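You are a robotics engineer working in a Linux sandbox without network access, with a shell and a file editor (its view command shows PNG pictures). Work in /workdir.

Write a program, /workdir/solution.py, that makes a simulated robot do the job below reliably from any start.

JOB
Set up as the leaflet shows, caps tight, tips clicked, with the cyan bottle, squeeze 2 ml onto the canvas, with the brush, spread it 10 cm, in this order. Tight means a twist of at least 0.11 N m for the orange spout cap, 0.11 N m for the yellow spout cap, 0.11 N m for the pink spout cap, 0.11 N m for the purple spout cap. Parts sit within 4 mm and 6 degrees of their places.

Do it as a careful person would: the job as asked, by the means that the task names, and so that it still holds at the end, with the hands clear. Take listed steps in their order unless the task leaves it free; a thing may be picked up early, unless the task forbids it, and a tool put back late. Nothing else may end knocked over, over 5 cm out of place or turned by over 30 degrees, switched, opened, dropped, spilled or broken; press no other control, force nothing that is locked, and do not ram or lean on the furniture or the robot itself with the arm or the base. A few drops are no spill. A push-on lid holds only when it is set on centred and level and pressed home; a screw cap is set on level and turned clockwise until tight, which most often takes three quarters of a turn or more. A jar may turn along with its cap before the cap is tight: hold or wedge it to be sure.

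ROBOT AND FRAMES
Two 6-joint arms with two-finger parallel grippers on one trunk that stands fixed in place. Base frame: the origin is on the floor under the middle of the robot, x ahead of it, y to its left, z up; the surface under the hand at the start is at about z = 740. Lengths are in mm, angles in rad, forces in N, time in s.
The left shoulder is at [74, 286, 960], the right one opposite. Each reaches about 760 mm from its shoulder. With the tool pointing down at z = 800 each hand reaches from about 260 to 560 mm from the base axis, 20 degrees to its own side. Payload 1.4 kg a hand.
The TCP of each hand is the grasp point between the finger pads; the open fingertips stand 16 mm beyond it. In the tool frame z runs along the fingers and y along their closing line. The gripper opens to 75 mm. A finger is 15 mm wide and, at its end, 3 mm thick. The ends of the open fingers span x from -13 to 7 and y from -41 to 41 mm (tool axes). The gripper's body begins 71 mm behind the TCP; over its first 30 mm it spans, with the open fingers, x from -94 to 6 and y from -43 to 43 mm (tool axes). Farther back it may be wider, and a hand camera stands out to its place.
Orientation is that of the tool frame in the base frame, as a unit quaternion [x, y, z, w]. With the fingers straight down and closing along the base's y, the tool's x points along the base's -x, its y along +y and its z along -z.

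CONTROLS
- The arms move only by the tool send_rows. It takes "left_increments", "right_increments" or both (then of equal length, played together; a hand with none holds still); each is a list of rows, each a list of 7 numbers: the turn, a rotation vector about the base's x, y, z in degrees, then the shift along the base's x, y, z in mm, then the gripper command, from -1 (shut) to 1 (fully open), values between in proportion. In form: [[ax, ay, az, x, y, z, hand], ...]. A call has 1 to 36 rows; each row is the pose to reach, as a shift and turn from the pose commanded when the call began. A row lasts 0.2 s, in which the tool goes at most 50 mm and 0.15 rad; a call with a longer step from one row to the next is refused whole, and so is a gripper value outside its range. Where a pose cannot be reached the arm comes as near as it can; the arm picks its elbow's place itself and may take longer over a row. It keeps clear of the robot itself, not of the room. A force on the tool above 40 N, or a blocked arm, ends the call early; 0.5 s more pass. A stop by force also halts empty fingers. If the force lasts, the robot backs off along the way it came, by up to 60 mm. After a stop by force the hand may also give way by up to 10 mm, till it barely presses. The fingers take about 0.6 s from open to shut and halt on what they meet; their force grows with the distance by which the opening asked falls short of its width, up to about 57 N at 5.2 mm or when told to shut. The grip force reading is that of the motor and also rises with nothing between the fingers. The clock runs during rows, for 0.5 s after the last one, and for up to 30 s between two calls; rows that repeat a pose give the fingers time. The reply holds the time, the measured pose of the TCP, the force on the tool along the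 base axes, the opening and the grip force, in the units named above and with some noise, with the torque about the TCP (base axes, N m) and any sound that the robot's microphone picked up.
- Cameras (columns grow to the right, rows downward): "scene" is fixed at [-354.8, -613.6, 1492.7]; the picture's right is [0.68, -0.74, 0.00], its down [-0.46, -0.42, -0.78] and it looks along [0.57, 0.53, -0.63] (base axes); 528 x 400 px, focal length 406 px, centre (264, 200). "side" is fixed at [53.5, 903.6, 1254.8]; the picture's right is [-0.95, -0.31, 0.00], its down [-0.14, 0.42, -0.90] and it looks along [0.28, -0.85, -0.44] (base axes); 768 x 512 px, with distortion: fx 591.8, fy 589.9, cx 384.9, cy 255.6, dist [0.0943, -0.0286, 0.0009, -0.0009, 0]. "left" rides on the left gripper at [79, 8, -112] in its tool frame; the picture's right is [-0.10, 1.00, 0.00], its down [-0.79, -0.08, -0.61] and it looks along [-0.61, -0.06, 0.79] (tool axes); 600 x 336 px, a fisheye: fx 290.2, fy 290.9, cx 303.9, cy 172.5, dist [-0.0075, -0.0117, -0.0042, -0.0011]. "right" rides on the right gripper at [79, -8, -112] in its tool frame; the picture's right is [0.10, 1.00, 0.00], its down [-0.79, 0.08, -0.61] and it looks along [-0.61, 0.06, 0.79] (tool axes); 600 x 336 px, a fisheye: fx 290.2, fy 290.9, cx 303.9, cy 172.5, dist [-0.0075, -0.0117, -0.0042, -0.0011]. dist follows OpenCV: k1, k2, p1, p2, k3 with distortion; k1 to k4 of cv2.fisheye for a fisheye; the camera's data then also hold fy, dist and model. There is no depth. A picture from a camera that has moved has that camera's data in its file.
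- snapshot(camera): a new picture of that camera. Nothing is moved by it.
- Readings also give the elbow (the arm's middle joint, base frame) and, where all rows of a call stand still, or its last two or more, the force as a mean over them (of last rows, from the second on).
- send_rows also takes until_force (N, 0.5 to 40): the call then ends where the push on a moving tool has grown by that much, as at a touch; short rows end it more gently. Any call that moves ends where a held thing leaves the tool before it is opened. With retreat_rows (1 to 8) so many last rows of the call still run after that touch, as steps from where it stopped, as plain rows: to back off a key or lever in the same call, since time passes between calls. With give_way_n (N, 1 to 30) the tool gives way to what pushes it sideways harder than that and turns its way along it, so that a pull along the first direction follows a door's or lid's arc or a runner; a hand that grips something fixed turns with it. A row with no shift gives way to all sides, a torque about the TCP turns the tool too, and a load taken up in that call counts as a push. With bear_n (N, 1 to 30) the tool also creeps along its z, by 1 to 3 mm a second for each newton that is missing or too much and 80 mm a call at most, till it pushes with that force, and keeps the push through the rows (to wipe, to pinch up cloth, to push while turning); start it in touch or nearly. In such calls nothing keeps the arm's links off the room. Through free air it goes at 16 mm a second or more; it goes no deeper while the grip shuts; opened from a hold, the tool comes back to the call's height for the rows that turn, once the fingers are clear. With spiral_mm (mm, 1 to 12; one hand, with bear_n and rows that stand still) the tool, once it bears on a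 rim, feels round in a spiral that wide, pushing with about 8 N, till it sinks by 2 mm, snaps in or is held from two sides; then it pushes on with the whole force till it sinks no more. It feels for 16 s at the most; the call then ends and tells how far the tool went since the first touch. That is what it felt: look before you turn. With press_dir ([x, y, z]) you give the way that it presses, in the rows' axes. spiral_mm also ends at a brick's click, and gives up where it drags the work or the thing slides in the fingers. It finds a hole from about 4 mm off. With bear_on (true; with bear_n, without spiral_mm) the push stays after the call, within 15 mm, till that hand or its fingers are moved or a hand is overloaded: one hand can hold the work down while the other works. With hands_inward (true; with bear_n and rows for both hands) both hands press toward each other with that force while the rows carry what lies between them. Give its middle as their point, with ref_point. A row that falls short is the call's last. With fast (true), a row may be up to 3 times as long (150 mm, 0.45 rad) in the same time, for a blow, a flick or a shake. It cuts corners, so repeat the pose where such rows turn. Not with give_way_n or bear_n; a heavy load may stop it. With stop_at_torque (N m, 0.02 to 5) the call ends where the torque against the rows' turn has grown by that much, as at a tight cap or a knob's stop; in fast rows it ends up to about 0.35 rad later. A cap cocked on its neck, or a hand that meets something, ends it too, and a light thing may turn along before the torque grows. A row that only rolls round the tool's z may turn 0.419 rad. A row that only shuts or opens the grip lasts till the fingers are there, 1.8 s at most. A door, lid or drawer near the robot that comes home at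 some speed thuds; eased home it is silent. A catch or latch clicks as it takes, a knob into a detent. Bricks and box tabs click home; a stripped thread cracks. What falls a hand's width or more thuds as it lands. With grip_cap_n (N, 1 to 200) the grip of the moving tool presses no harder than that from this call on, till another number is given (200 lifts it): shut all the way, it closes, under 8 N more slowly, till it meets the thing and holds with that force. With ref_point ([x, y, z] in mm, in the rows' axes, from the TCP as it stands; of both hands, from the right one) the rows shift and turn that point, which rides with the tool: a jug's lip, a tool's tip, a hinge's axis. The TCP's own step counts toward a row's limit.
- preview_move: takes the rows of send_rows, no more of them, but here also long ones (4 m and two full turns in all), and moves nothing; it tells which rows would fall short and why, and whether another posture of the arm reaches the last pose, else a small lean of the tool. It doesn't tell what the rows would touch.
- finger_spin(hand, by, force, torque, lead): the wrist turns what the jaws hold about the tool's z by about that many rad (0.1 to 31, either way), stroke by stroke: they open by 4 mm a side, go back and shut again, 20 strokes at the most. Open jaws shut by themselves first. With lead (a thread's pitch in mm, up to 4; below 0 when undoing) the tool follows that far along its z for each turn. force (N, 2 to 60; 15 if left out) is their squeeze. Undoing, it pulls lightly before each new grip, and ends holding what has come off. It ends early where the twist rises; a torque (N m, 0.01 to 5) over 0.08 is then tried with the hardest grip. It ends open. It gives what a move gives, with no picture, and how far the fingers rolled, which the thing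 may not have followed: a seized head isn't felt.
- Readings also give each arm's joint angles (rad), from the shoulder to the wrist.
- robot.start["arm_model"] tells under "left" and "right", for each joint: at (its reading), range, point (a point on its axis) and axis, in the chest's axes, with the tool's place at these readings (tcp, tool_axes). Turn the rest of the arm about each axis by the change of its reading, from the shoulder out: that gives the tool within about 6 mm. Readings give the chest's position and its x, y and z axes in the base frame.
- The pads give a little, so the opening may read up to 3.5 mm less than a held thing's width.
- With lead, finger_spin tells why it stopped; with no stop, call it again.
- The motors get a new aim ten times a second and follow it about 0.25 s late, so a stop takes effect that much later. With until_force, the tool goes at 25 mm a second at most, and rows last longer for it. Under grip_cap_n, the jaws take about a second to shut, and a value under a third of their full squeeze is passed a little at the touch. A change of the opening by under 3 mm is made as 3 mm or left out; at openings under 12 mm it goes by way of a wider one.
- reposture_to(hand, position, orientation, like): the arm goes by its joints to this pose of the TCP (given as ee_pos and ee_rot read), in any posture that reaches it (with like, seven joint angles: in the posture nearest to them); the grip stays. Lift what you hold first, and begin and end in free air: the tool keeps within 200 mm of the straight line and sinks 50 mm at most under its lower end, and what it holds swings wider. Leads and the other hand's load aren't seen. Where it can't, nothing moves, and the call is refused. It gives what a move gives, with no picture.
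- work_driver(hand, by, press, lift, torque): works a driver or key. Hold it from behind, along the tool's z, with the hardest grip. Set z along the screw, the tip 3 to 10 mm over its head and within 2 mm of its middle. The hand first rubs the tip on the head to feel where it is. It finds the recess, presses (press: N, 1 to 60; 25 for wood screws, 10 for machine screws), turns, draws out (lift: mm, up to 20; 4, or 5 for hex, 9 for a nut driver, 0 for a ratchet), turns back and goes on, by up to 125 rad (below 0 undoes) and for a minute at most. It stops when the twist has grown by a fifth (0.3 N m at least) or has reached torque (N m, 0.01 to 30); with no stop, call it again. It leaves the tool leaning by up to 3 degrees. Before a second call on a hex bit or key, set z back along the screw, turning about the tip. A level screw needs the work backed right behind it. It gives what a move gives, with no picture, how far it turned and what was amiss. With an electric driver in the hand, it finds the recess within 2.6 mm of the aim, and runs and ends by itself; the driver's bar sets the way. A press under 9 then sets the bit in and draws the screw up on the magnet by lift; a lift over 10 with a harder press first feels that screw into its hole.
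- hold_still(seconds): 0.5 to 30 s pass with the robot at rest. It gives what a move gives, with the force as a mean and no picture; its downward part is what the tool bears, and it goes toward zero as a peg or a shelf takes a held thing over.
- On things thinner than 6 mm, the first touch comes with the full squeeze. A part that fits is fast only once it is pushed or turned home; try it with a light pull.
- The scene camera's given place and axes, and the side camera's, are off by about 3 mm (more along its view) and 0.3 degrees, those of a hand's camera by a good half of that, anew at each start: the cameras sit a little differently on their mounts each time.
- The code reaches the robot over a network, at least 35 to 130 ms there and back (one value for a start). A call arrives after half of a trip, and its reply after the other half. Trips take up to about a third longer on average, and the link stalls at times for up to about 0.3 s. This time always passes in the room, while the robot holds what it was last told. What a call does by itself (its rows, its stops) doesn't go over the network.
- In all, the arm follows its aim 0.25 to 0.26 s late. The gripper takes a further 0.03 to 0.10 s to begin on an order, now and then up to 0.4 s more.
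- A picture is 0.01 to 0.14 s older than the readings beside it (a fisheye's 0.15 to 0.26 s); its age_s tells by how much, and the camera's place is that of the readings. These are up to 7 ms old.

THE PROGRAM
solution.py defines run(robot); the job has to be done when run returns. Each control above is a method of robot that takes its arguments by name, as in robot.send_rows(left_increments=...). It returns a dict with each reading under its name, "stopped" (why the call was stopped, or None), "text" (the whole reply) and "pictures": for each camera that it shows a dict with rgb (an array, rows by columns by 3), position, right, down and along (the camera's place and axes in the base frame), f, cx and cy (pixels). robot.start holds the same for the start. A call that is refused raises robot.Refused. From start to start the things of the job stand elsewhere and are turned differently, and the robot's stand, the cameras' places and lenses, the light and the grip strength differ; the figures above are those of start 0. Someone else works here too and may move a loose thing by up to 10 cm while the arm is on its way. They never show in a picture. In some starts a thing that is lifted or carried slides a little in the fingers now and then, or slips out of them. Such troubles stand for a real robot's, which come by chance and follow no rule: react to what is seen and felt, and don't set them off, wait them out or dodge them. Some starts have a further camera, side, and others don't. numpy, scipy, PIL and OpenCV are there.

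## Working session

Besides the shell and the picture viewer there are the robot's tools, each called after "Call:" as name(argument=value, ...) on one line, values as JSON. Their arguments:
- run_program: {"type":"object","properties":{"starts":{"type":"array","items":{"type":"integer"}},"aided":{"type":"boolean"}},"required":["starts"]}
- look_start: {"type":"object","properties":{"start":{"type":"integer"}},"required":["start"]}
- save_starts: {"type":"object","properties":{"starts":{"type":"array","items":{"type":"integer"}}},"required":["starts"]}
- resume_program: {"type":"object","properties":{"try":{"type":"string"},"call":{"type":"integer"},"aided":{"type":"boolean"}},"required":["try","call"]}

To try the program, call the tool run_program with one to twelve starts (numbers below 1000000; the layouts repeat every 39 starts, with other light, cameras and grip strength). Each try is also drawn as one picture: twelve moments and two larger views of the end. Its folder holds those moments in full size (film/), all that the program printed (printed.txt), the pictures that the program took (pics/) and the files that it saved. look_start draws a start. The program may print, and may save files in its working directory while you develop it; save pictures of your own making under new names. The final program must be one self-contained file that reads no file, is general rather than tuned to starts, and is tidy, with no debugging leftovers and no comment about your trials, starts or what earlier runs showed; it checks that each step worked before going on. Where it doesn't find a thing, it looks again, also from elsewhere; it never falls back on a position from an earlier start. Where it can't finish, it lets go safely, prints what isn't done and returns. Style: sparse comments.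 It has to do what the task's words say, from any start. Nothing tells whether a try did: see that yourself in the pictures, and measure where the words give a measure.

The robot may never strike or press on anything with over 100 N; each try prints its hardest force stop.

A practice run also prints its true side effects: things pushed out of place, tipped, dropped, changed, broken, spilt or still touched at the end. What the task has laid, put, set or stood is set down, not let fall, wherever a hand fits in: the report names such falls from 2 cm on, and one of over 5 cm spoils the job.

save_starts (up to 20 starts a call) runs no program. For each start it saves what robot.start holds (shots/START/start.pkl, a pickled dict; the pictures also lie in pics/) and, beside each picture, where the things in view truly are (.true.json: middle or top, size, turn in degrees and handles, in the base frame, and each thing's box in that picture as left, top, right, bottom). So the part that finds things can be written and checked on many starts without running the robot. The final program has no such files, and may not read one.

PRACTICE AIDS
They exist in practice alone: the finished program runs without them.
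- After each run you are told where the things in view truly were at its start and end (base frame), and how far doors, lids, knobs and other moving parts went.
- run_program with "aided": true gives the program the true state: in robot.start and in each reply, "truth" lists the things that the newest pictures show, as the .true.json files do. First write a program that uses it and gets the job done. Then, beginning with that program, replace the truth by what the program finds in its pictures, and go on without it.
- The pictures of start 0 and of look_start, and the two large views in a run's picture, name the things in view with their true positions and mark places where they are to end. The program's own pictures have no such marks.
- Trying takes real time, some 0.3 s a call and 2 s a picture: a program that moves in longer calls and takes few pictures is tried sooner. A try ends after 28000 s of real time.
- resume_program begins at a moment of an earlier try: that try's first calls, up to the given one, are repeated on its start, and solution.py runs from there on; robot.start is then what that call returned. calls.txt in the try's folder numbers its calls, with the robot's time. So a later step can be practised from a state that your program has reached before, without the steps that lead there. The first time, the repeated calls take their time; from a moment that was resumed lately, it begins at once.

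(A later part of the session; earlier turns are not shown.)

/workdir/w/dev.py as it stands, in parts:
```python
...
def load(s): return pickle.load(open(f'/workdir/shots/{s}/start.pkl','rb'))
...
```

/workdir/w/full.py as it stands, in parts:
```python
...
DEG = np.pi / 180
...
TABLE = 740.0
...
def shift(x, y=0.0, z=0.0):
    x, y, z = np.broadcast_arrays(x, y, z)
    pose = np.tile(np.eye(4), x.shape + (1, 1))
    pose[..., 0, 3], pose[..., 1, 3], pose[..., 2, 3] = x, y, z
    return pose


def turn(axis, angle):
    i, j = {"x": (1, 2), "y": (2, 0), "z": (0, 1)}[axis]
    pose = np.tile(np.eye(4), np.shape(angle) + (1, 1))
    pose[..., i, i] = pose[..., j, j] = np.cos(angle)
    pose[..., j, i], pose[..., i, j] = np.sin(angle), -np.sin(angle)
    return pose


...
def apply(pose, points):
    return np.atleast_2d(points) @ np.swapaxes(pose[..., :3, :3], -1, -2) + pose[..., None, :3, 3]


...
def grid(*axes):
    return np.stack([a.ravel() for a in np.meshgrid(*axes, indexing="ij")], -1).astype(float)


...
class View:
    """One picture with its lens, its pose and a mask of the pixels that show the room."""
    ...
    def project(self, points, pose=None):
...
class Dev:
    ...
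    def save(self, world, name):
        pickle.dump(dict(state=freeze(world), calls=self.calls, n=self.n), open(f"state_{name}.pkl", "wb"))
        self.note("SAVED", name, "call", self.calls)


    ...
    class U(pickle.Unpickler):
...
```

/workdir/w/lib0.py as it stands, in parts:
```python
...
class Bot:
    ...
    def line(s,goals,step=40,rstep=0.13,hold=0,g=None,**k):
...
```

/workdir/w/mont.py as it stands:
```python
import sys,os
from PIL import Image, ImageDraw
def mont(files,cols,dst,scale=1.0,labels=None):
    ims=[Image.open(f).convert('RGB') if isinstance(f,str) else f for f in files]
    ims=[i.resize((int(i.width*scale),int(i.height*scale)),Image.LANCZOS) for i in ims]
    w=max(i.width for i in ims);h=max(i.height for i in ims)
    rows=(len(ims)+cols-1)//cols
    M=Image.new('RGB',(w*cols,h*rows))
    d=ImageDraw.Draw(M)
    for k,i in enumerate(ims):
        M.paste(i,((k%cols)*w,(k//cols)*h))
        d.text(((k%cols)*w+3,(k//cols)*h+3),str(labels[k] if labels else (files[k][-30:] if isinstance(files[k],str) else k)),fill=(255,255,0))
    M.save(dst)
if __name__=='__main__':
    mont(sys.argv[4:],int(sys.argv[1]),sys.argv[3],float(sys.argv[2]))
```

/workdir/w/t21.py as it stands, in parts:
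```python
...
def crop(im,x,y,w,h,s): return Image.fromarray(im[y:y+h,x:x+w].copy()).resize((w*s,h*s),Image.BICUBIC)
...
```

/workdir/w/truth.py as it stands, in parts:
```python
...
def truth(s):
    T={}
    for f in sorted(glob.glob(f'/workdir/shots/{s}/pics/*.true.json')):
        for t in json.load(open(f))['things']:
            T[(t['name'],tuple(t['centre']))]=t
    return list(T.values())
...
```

View /tmp/m.png

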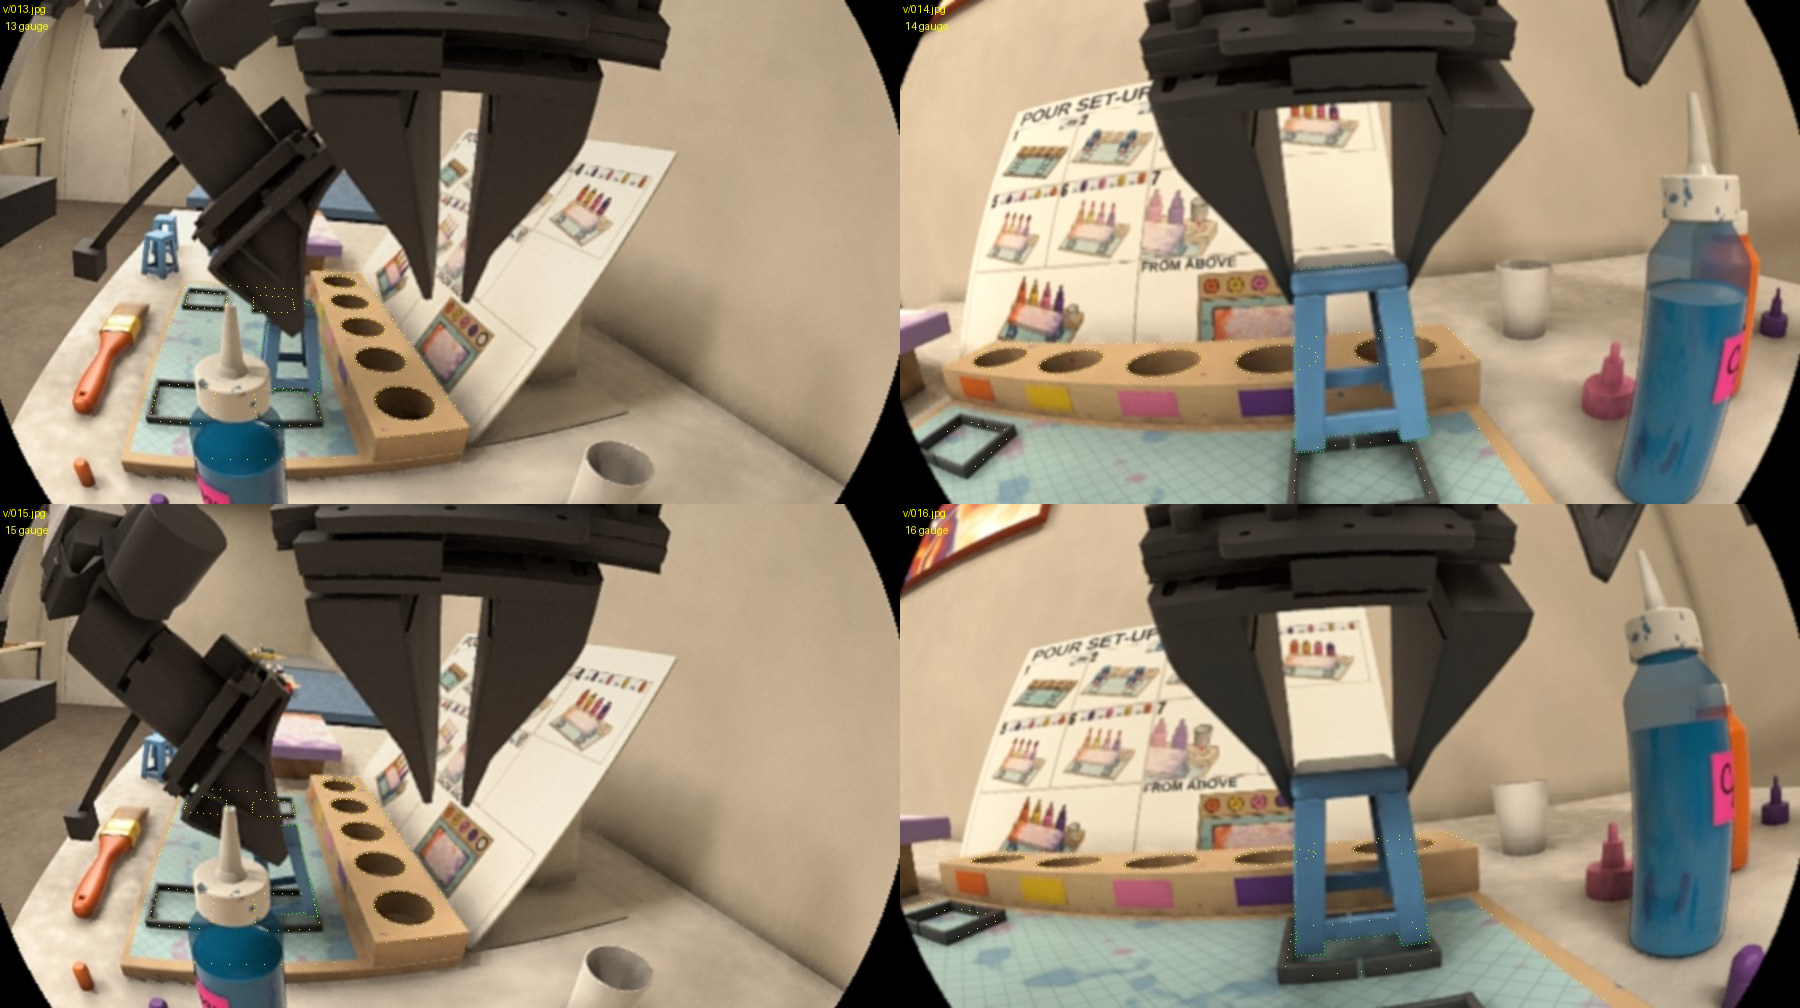

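```bash
cd /workdir/runs/024_start36; sed -n '/canvas hold/,/painting/p' log.txt | grep -E "view [0-9]|PLACED|TROUBLE" | awk '{printf "%s %s %s %s; ", $1,$4,$5,$6}'; python ../../w/mont.py 3 0.72 /tmp/m.png v/04[3468].jpg v/049.jpg v/05[4-9].jpg v/060.jpg
```

```text
[113 view 43 left; [116 view 44 left; [119 TROUBLE the fingers; [123 view 45 left; [125 view 46 left; [128 view 47 left; [134 view 48 right; [135 view 49 left; [137 view 50 right; [138 view 51 left; [140 view 52 right; [141 view 53 left; [143 view 54 right; [145 view 55 right; [147 view 56 right; [147 PLACED canvas [0.07; [151 view 57 left; [154 view 58 left; [159 view 59 right; [160 view 60 left; [162 view 61 right; [163 view 62 left; [165 view 63 right; [166 view 64 left; [168 view 65 right; [170 view 66 right; [172 view 67 right; [172 PLACED canvas [-1.59; [174 view 68 left; [177 view 69 left; [181 view 70 right; [182 view 71 left; [184 view 72 right; [185 view 73 left; [187 view 74 right; [189 view 75 right; [191 view 76 right; [191 PLACED canvas [-0.19; 
```

View /tmp/m.png

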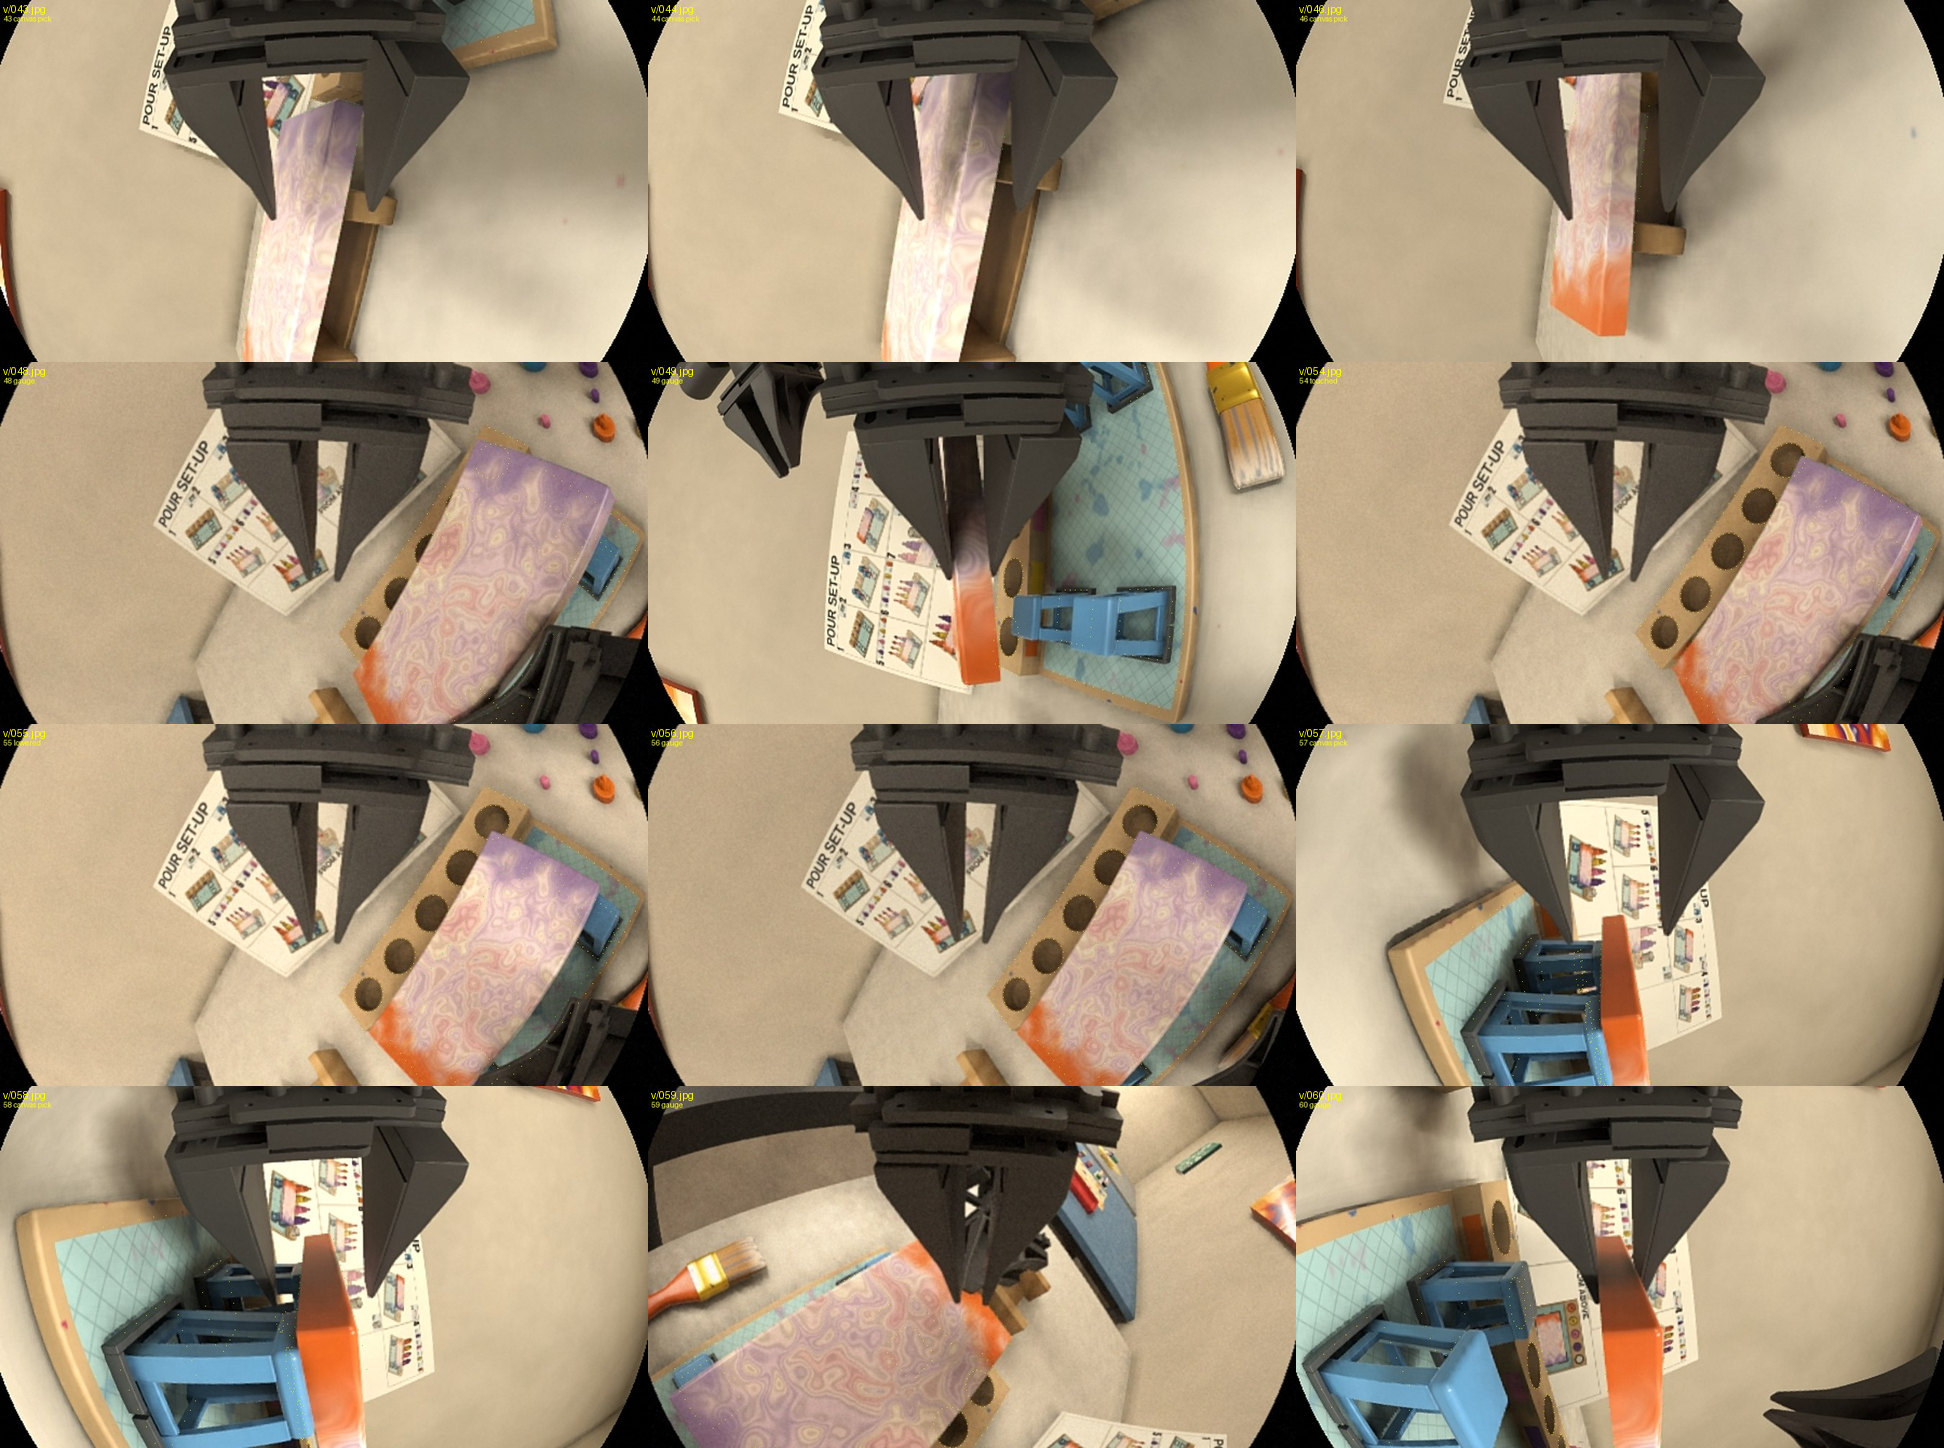

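```bash
cd /workdir/w; cat truth.py dumpv.py mock.py t20.py | head -150; ls ../shots | head -50 | tr '\n' ' '
```

```text
import json,glob
import numpy as np
def truth(s):
    T={}
    for f in sorted(glob.glob(f'/workdir/shots/{s}/pics/*.true.json')):
        for t in json.load(open(f))['things']:
            T[(t['name'],tuple(t['centre']))]=t
    return list(T.values())
if __name__=='__main__':
    import collections
    A=collections.defaultdict(list)
    for s in range(39):
        T=truth(s)
        for t in T: A[t['name']].append(t['centre']+t['size']+[t['yaw'],t['tilt']])
        print(s,len(T))
    for k,v in A.items():
        v=np.array(v); print(k,len(v),v.min(0),v.max(0))
    print([t for t in truth(1) if set(t)-{'name','centre','size','yaw','tilt','foot_top_z','box'}])
"""replay a run with its own code and dump every view (with the world)"""
import sys,os,pickle,types,cv2
run=sys.argv[1]
M=types.ModuleType('sol'); sys.modules['sol']=M
exec(open(f'/workdir/runs/{run}/solution.py').read(),M.__dict__)
R=[]
with open(f'/workdir/runs/{run}/replies.pkl','rb') as f:
    while True:
        try: R.append(pickle.load(f))
        except EOFError: break
class Replay:
    class Refused(Exception): pass
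    def __init__(self): self.start=R[0][2]; self.i=1
    def __getattr__(self,name):
        if name.startswith('__'): raise AttributeError(name)
        def call(**kw):
            n,k,r=R[self.i]; self.i+=1; assert n==name,(n,name,self.i)
            r=dict(r); r['pictures']={c:dict(p,rgb=cv2.imdecode(p['rgb'],1)) for c,p in r['pictures'].items()}
            return r
        return call
d=f'/tmp/dump/{run}'; os.makedirs(d,exist_ok=True); os.chdir(d)
M.DEV.draw=lambda *a,**k:None; M.Counting.keep=lambda *a:None
old=M.DEV.viewed
def viewed(w,v):
    old(w,v); c=v.cache; v.cache={}
    pickle.dump(dict(state=M.freeze((w,v)),calls=M.DEV.calls,n=M.DEV.n),open(f'v{M.DEV.n:03d}.pkl','wb')); v.cache=c
M.DEV.viewed=viewed
try: M.run(Replay())
except Exception as e: print(run,'ended',repr(e))
import sys
extra=sys.argv[1:]
from dev import *
import full
class Mock:
    class Refused(Exception): pass
    def __init__(self,start):
        self.start=start; self.t=0; self.w=None; self.n=0
        self.pose={s:rigid(start[s+'_ee_pos'],Rotation.from_quat(start[s+'_ee_rot']).as_matrix()) for s in FEET}; self.gap={s:75. for s in FEET}
    def reply(self):
        r=dict(t=self.t,stopped=None,text='heard: snap',pictures={})
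        for a in self.w.arms:
            s=a.side; P=FEET[s]@links(a.goal)[-1]
            r.update({s+'_ee_pos':P[:3,3],s+'_ee_rot':Rotation.from_matrix(P[:3,:3]).as_quat(),s+'_finger_gap':self.gap[s],s+'_grip_force':0,s+'_ft_force':[0,0,0],s+'_wrist_torque':[0,0,0]})
        return r
    def send_rows(self,**kw):
        for a in self.w.arms:
            rows=kw.get(a.side+'_increments')
            if rows:
                R=np.array(rows); assert len(R)<=36 and np.abs(R[:,6]).max()<=1 and np.isfinite(R).all()
                P=nudged(np.eye(4),np.vstack([np.zeros(6),np.c_[R[:,3:6],R[:,:3]*DEG]])); d=difference(P[1:],P[:-1])
                assert norm(d[:,:3]).max()<=50 and norm(d[:,3:]).max()<=0.15,(norm(d[:,:3]).max(),norm(d[:,3:]).max())
                self.t+=0.2*len(R)+0.65; g=(R[-1,6]+1)*37.5
                near=[t for t in self.w.things if t.local is not None and t.distance(a.pose[None,:3,3]+8*a.pose[:3,2])[0]<4]
                if near: g=max(g,GRIPS[min(near,key=lambda t:t.distance(a.pose[None,:3,3]+8*a.pose[:3,2])[0]).kind][0]-1)
                self.gap[a.side]=g
        return self.reply()
    def hold_still(self,seconds): self.t+=seconds; return self.reply()
    def snapshot(self,camera):
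        r=self.reply(); p=dict(self.start['pictures'][camera]); self.n+=1
        if camera in FEET:
            a=self.w.arms[camera=='right']; C=FEET[camera]@links(a.q)[-1]@MOUNTS[camera]
            p.update(position=C[:3,3],right=C[:3,0],down=C[:3,1],along=C[:3,2])
        p['rgb']=np.full_like(p['rgb'],128); r['pictures']={camera:p}; return r
def mock_world(state,s,cls=None):
    os.makedirs('/tmp/mock',exist_ok=True); m=Mock(load(s)); w=thaw(state,m); w.__class__=cls or Painter; m.w=w; os.chdir('/tmp/mock')
    c=w.calibration
    if len(c.x)==57:
        n=Calibration(); keep=np.r_[0:21,24:30,30:51,54:63]; n.x[[21,22,23,51,52,53]]=0; n.x[keep]=c.x; n.covariance[np.ix_(keep,keep)]=c.covariance; c.x,c.covariance=n.x,n.covariance
    w.deepest=getattr(w,'deepest',155)
    for t in w.things:
        n=Thing(t.name,t.kind,t.paint); keep={k:getattr(t,k) for k in('carrier','local','doubt','lost')}; t.__dict__.update(n.__dict__); t.__dict__.update(keep)
    for a in w.arms: a.held_gap=0; a.squeeze=0
    DEV.both=DEV.torque=DEV.patch=lambda *a:None
    full.World.place_view=lambda self,v:False; full.likeness=lambda *a:(0.9,50); DEV.draw=lambda *a,**k:None; DEV.save=lambda *a:None
    return w,m
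from mock import *
run=sys.argv[1]; s=int(run.split('start')[1])
w,m=mock_world(f'/workdir/runs/{run}/state_survey.pkl',s%39)
def ch(arm,cap): return cap.local[2,3]
w.cap_height=ch
full.paint_patch=lambda view,surface,halves,place,hiders: (lambda c:c[norm(c[:,:2])<14]+np.r_[place[:2],0])(grid(np.arange(-15,15,.5),np.arange(-15,15,.5),[1]))
def timed(f,*a):
    t,c,n=m.t,time.process_time(),m.n; f(*a); print(f.__name__,a,'sim %.0f cpu %.1f pics %d'%(m.t-t,time.process_time()-c,m.n-n),flush=True)
for k in range(4): timed(w.place_riser,k)
timed(w.place_canvas)
for f in (w.place_bottle,w.screw,w.fit_tip):
    for k in range(4): timed(f,k)
timed(w.place_cup); timed(w.squeeze_paint); timed(w.spread_paint); print(m.t,m.n,time.process_time())
0 1 10 11 12 13 14 15 16 17 18 19 2 20 21 22 23 24 25 26 27 28 29 3 30 31 32 33 34 35 36 37 38 4 5 6 7 8 9 
```

```bash
cd /workdir/runs; python - <<'E'
from PIL import Image
ims=[]
for s in (36,0,6,15,1,3):
    import glob
    f=sorted(glob.glob(f'024_start{s}/film/*.png'))[-1]
    ims.append(Image.open(f)); print(ims[-1].size)
W,H=ims[0].size
M=Image.new('RGB',(W*3,H*2))
for i,im in enumerate(ims): M.paste(im,((i%3)*W,(i//3)*H))
M.save('/tmp/m.png')
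E
```

```text
(640, 400)
(640, 400)
(640, 400)
(640, 400)
(640, 400)
(640, 400)
```

View /tmp/m.png

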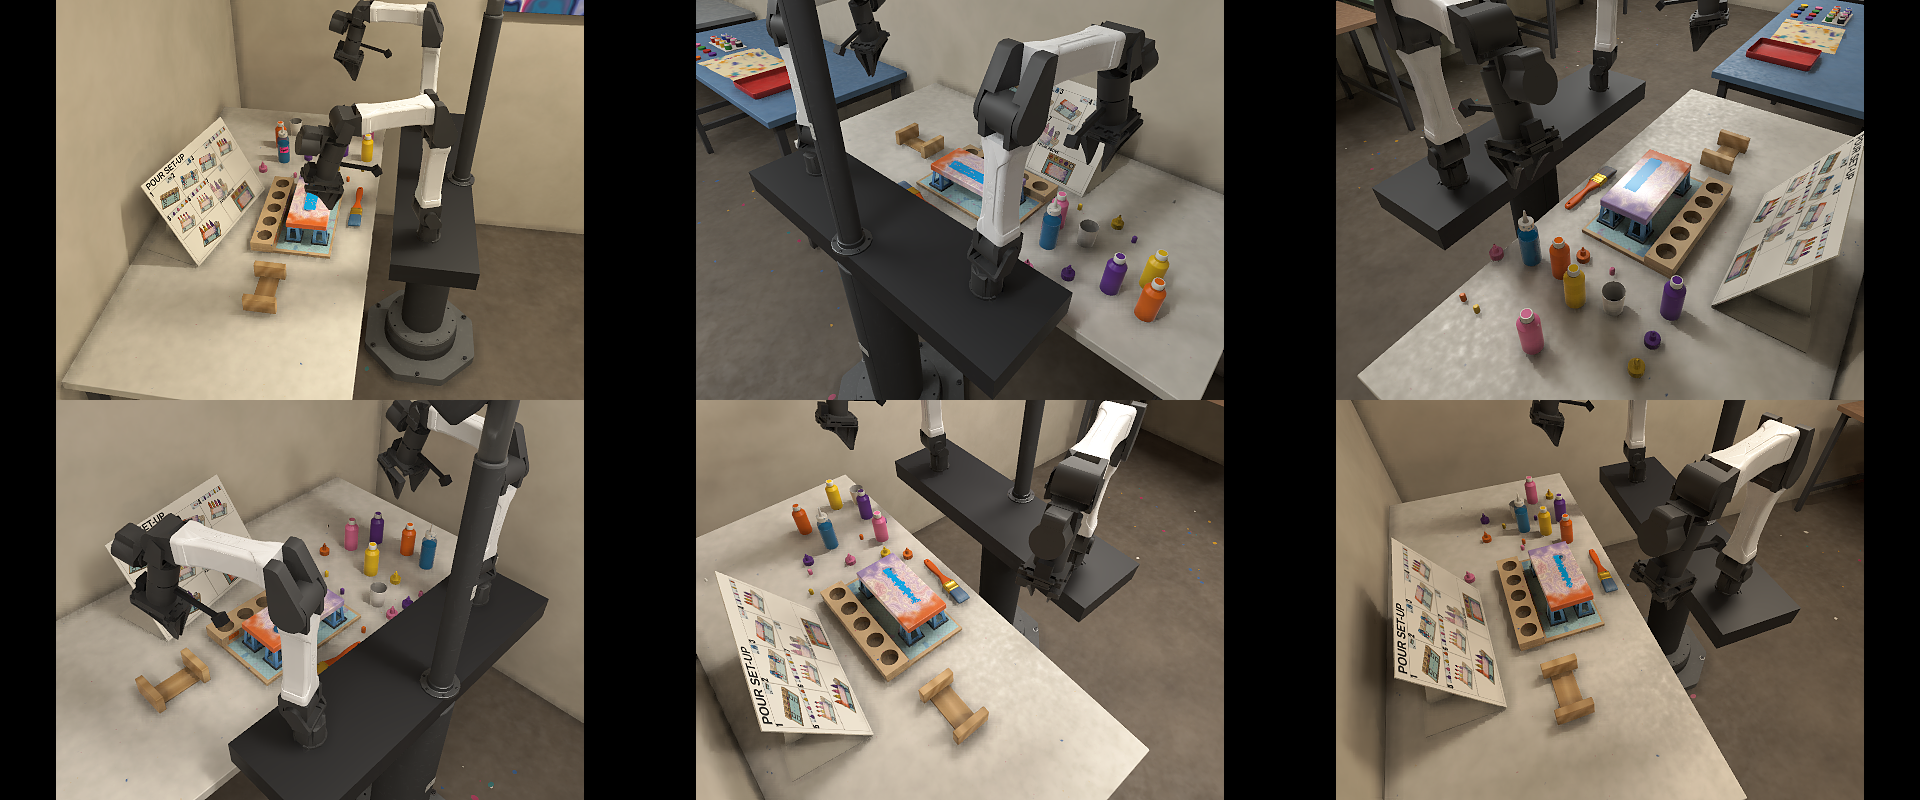

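```bash
cd /workdir/w; cat dev.py; cat > t40.py <<'E'
from dev import *
import glob
from truth import truth
ims=[]
for s in (1,3,15,36):
    st=load(s); v=View(st['pictures']['scene'])
    im=Image.open(sorted(glob.glob(f'/workdir/runs/024_start{s}/film/*.png'))[-1]).crop((56,0,584,400))
    c=[t for t in truth(s) if 'canvas' in t['name']][0]; print(c)
    P=shift(*c['centre'][:2],TABLE)@turn('z',(c['yaw']+90)*DEG)
    u=v.project(apply(P,(0,0,25)))[0]; x0,y0=int(u[0]-50),int(u[1]-50)
    k=8; z=im.crop((x0,y0,x0+100,y0+100)).resize((100*k,100*k),Image.BICUBIC); d=ImageDraw.Draw(z)
    for box in [((-45,45),(52,74),(0,50)),((-45,45),(-74,-52),(0,50)),((-25,25),(-52,52),(0,12))]:
        C=grid(*box); U=(v.project(apply(P,C))+0.5-(x0,y0))*k
        for i in range(8):
            for j in range(i):
                if (C[i]!=C[j]).sum()==1: d.line([*U[i],*U[j]],fill=(0,0,255))
    ims.append(z)
M=Image.new('RGB',(1600,1600))
for i,im in enumerate(ims): M.paste(im,((i%2)*800,(i//2)*800))
M.save('/tmp/m.png')
E
python t40.py
```

```text
import sys,glob,pickle,json
sys.path.insert(0,'/workdir/w')
src=''.join(open(f).read() for f in sorted(glob.glob('/workdir/w/src/*.py')))+open('/workdir/w/devhooks.py').read()
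open('/workdir/w/full.py','w').write(src)
from full import *
from truth import truth
from mont import mont
from PIL import Image, ImageDraw
np.set_printoptions(precision=2,suppress=True,linewidth=170)
def load(s): return pickle.load(open(f'/workdir/shots/{s}/start.pkl','rb'))
def true_tray(s):
    c=[t['centre'] for t in truth(s) if t['name']=='canvas'][0]; return shift(c[0]-81.6,c[1]-335.1,0.)
FOOT=FEET
def lock(cal,h,q,drift,p,gap,white,wide):
    pose,doubt=cal.expect(h,q,drift); v=View(p,pose,doubt); v.hand=h; v.gap=gap; tray=cal.tray()
    v.clear&=1-v.silhouette(finger_hulls(gap),4,MOUNTS[h])
    if h in white: v.white=white[h]
    st=None; big=np.sqrt(doubt.diagonal()[:3].max())>3 or np.sqrt(doubt.diagonal()[3:].max())>0.7*DEG
    if big: st=nudged(pose,search(lambda x:tray_match(v,tray,nudged(pose,x),v.clear*0),doubt,count=1200 if wide else 300))
    f=fit_camera(v,tray,st,reaches=(8,5,3,2) if big else (5,3,2)); v.share=0 if f is None else f[3]; v.step=np.zeros(6)
    if v.share>0.5:
        v.step=difference(f[0],pose)*[1,1,1,57.3,57.3,57.3]
        v.pose=cal.learn(h,q,drift,*f[:3]); v.doubt=np.linalg.inv(np.linalg.inv(doubt)+f[1])
        if h not in white and v.balance(apply(cal.tray(),BARE_TABLE)): white[h]=v.white
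    v.q=q; v.drift=drift
    return v
def old_views(run,s,verbose=False):
    D=pickle.load(open(f'/workdir/runs/{run}/data.pkl','rb'))
    cal=Calibration(); white={}
    for rnd in range(2):
        out=[]; prev={}; cal.covariance=np.diag(cal.SCALE**2) if rnd==0 else cal.covariance
        for i,p in enumerate(D['pics']):
            h=p['cam']
            if h not in FEET: continue
            L=D['log'][p['log']]; q=solve_joints(inverse(FEET[h])@View.stated_pose(p)@inverse(MOUNTS[h]))
            drift=np.clip((q-prev.get(h,q))/0.01,-1,1); prev[h]=q
            v=lock(cal,h,q,drift,p,L[h+'_finger_gap'],white,i==0); v.i=i; out.append(v)
            if verbose and rnd==0: print(i,h,'share %.2f'%v.share,v.step,cal.x[-3:]*[1,1,57.3])
    return out,cal
def true_things(s,T=None):
    out=[]
    for t in T or truth(s):
        n=t['name']; w=n.split()
        kind,paint={'stool':('riser','sky'),'canvas':('canvas','marble'),'small':('cup','hollow')}.get(w[0]) or (('bottle',w[1]) if w[0]=='short' else (w[2],w[0]))
        th=Thing(n,kind,paint); c=t['centre']
        th.put(shift(c[0],c[1],t['foot_top_z'][0])@turn('z',(t['yaw']+(90 if kind=='canvas' else 0))*DEG)); out.append(th)
    return out
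def kit():
    L=[Thing('canvas','canvas','marble'),Thing('brush','brush','orange')]+[Thing(f'riser {i}','riser','sky') for i in range(4)]
    L+=[Thing('cyan bottle','squeeze bottle','teal')]+[Thing(c+' bottle','bottle',c) for c in COLOURS]+[Thing('cup','cup','hollow')]
    return L+[Thing(c+' '+k,k,c) for k in('cap','tip') for c in COLOURS]
def draw(v,things,scale=1.5,others=None):
    im=Image.fromarray(v.rgb).resize((int(v.rgb.shape[1]*scale),int(v.rgb.shape[0]*scale)),Image.BICUBIC); d=ImageDraw.Draw(im)
    for t in things:
        if t.pose is None: continue
        for paint,pts,n,dep in outline(v,t,t.pose,[o for o in (others or things) if o.pose is not None]):
            for x,y in (v.project(apply(t.pose,pts))+0.5)*scale-0.5: d.point((x,y),fill=(0,255,0))
    return im.rotate(180) if v.fisheye else im
def survey_offline(V,T,verbose=True,s=None):
    tray=Thing('tray','tray'); tray.put(T); known=[tray]; K=kit(); TT=true_things(s) if s is not None else []
    def allowed(p):
        x,y,_=apply(inverse(T),p)[0]; return -200<x<330 and -680<y<600 and not(-87<x and abs(y)<175)
    res=[]
    for t in K:
        t0=time.time(); r=find(t,V,790. if t.kind=='canvas' else TABLE,known,allowed)
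        if r is None: res.append((t.name,0,None,None)); verbose and print(t.name,'NONE'); continue
        if r[0]>0.3: t.put(r[1]); t.doubt=r[2]; known.append(t)
        c=[u for u in TT if u.kind==t.kind and u.paint==t.paint]; e=None
        if c:
            P=true_tray(s)@inverse(T)@r[1]; u=min(c,key=lambda u:norm(u.pose[:2,3]-P[:2,3])); e=np.r_[P[:3,3]-u.pose[:3,3],wrap(heading(P)-heading(u.pose),np.pi/2)/DEG if t.kind in HEADINGS else 0]
        res.append((t.name,r[0],r[1],e))
        if verbose: print(t.name.ljust(14),'%.2f'%r[0],r[1][:3,3].round(1),'%.0f'%(heading(r[1])/DEG),e,np.sqrt(r[2].diagonal()[:2]),'%.2fs'%(time.time()-t0))
    return known,res
import time

def replies(run):
    out=[]
    with open(f'/workdir/runs/{run}/replies.pkl','rb') as f:
        while True:
            try: out.append(pickle.load(f))
            except EOFError: break
    return out
class Replay:
    class Refused(Exception): pass
    def __init__(self,run,skip=0):
        self.R=replies(run); self.start=self.R[0][2]; self.i=1+skip
    def __getattr__(self,name):
        if name.startswith('__'): raise AttributeError(name)
        def call(**kw):
            n,k,r=self.R[self.i]; self.i+=1; assert n==name,(n,name,self.i)
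            r=dict(r); r['pictures']={c:dict(p,rgb=cv2.imdecode(p['rgb'],1)) for c,p in r['pictures'].items()}
            return r
        return call
import full, os
def replay_survey(run):
    os.makedirs('/tmp/rp',exist_ok=True); os.chdir('/tmp/rp'); keep=[]
    w=World(Replay(run)); DEV.surveyed=lambda w,v: keep.extend(v); w.survey(); os.chdir('/workdir/w'); return w,keep
def views_of(run,state,skip=lambda i:False):
    """all hand views of a run, placed with the calibration of a saved state"""
    w=thaw(f'/workdir/runs/{state}'); out=[]; gap={}
    for t in w.things: t.local=None
    for i,(n,k,r) in enumerate(replies(run)):
        for s in FEET: gap[s]=r.get(s+'_finger_gap',gap.get(s))
        if n=='snapshot' and k['camera'] in FEET and not skip(i):
            s=k['camera']; p=r['pictures'][s]; p=dict(p,rgb=cv2.imdecode(p['rgb'],1))
            q=solve_joints(inverse(FEET[s])@View.stated_pose(p)@inverse(MOUNTS[s])); pose,doubt=w.calibration.expect(s,q,0*q)
            v=View(p,pose,doubt+spread(.7,.1)); v.clear&=1-v.silhouette(finger_hulls(gap[s]),3,w.calibration.mount(s)); v.white=w.white[s]; v.side=s; v.call=i; v.gap=gap[s]; v.q=q
            f=fit_camera(v,w.tray.pose); v.share=0 if f is None else f[3]
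            if v.share>0.5: v.pose=f[0]
            v.cache={}; out.append(v)
    return w,out
{'name': 'canvas', 'centre': [560.0, 385.0, 799.0], 'size': [254.0, 127.0, 18.0], 'yaw': -90.0, 'tilt': 0, 'foot_top_z': [790.0, 808.0], 'box': [199, 265, 368, 378]}
{'name': 'canvas', 'centre': [560.0, 385.0, 799.0], 'size': [254.0, 127.0, 18.0], 'yaw': -90.0, 'tilt': 0, 'foot_top_z': [790.0, 808.0], 'box': [172, 287, 322, 376]}
{'name': 'canvas', 'centre': [460.0, 385.0, 799.0], 'size': [254.0, 127.0, 18.0], 'yaw': -90.0, 'tilt': 0, 'foot_top_z': [790.0, 808.0], 'box': [255, 307, 399, 466]}
{'name': 'canvas', 'centre': [510.0, 485.0, 799.0], 'size': [254.0, 127.0, 18.0], 'yaw': -90.0, 'tilt': 0, 'foot_top_z': [790.0, 808.0], 'box': [276, 303, 354, 359]}
```

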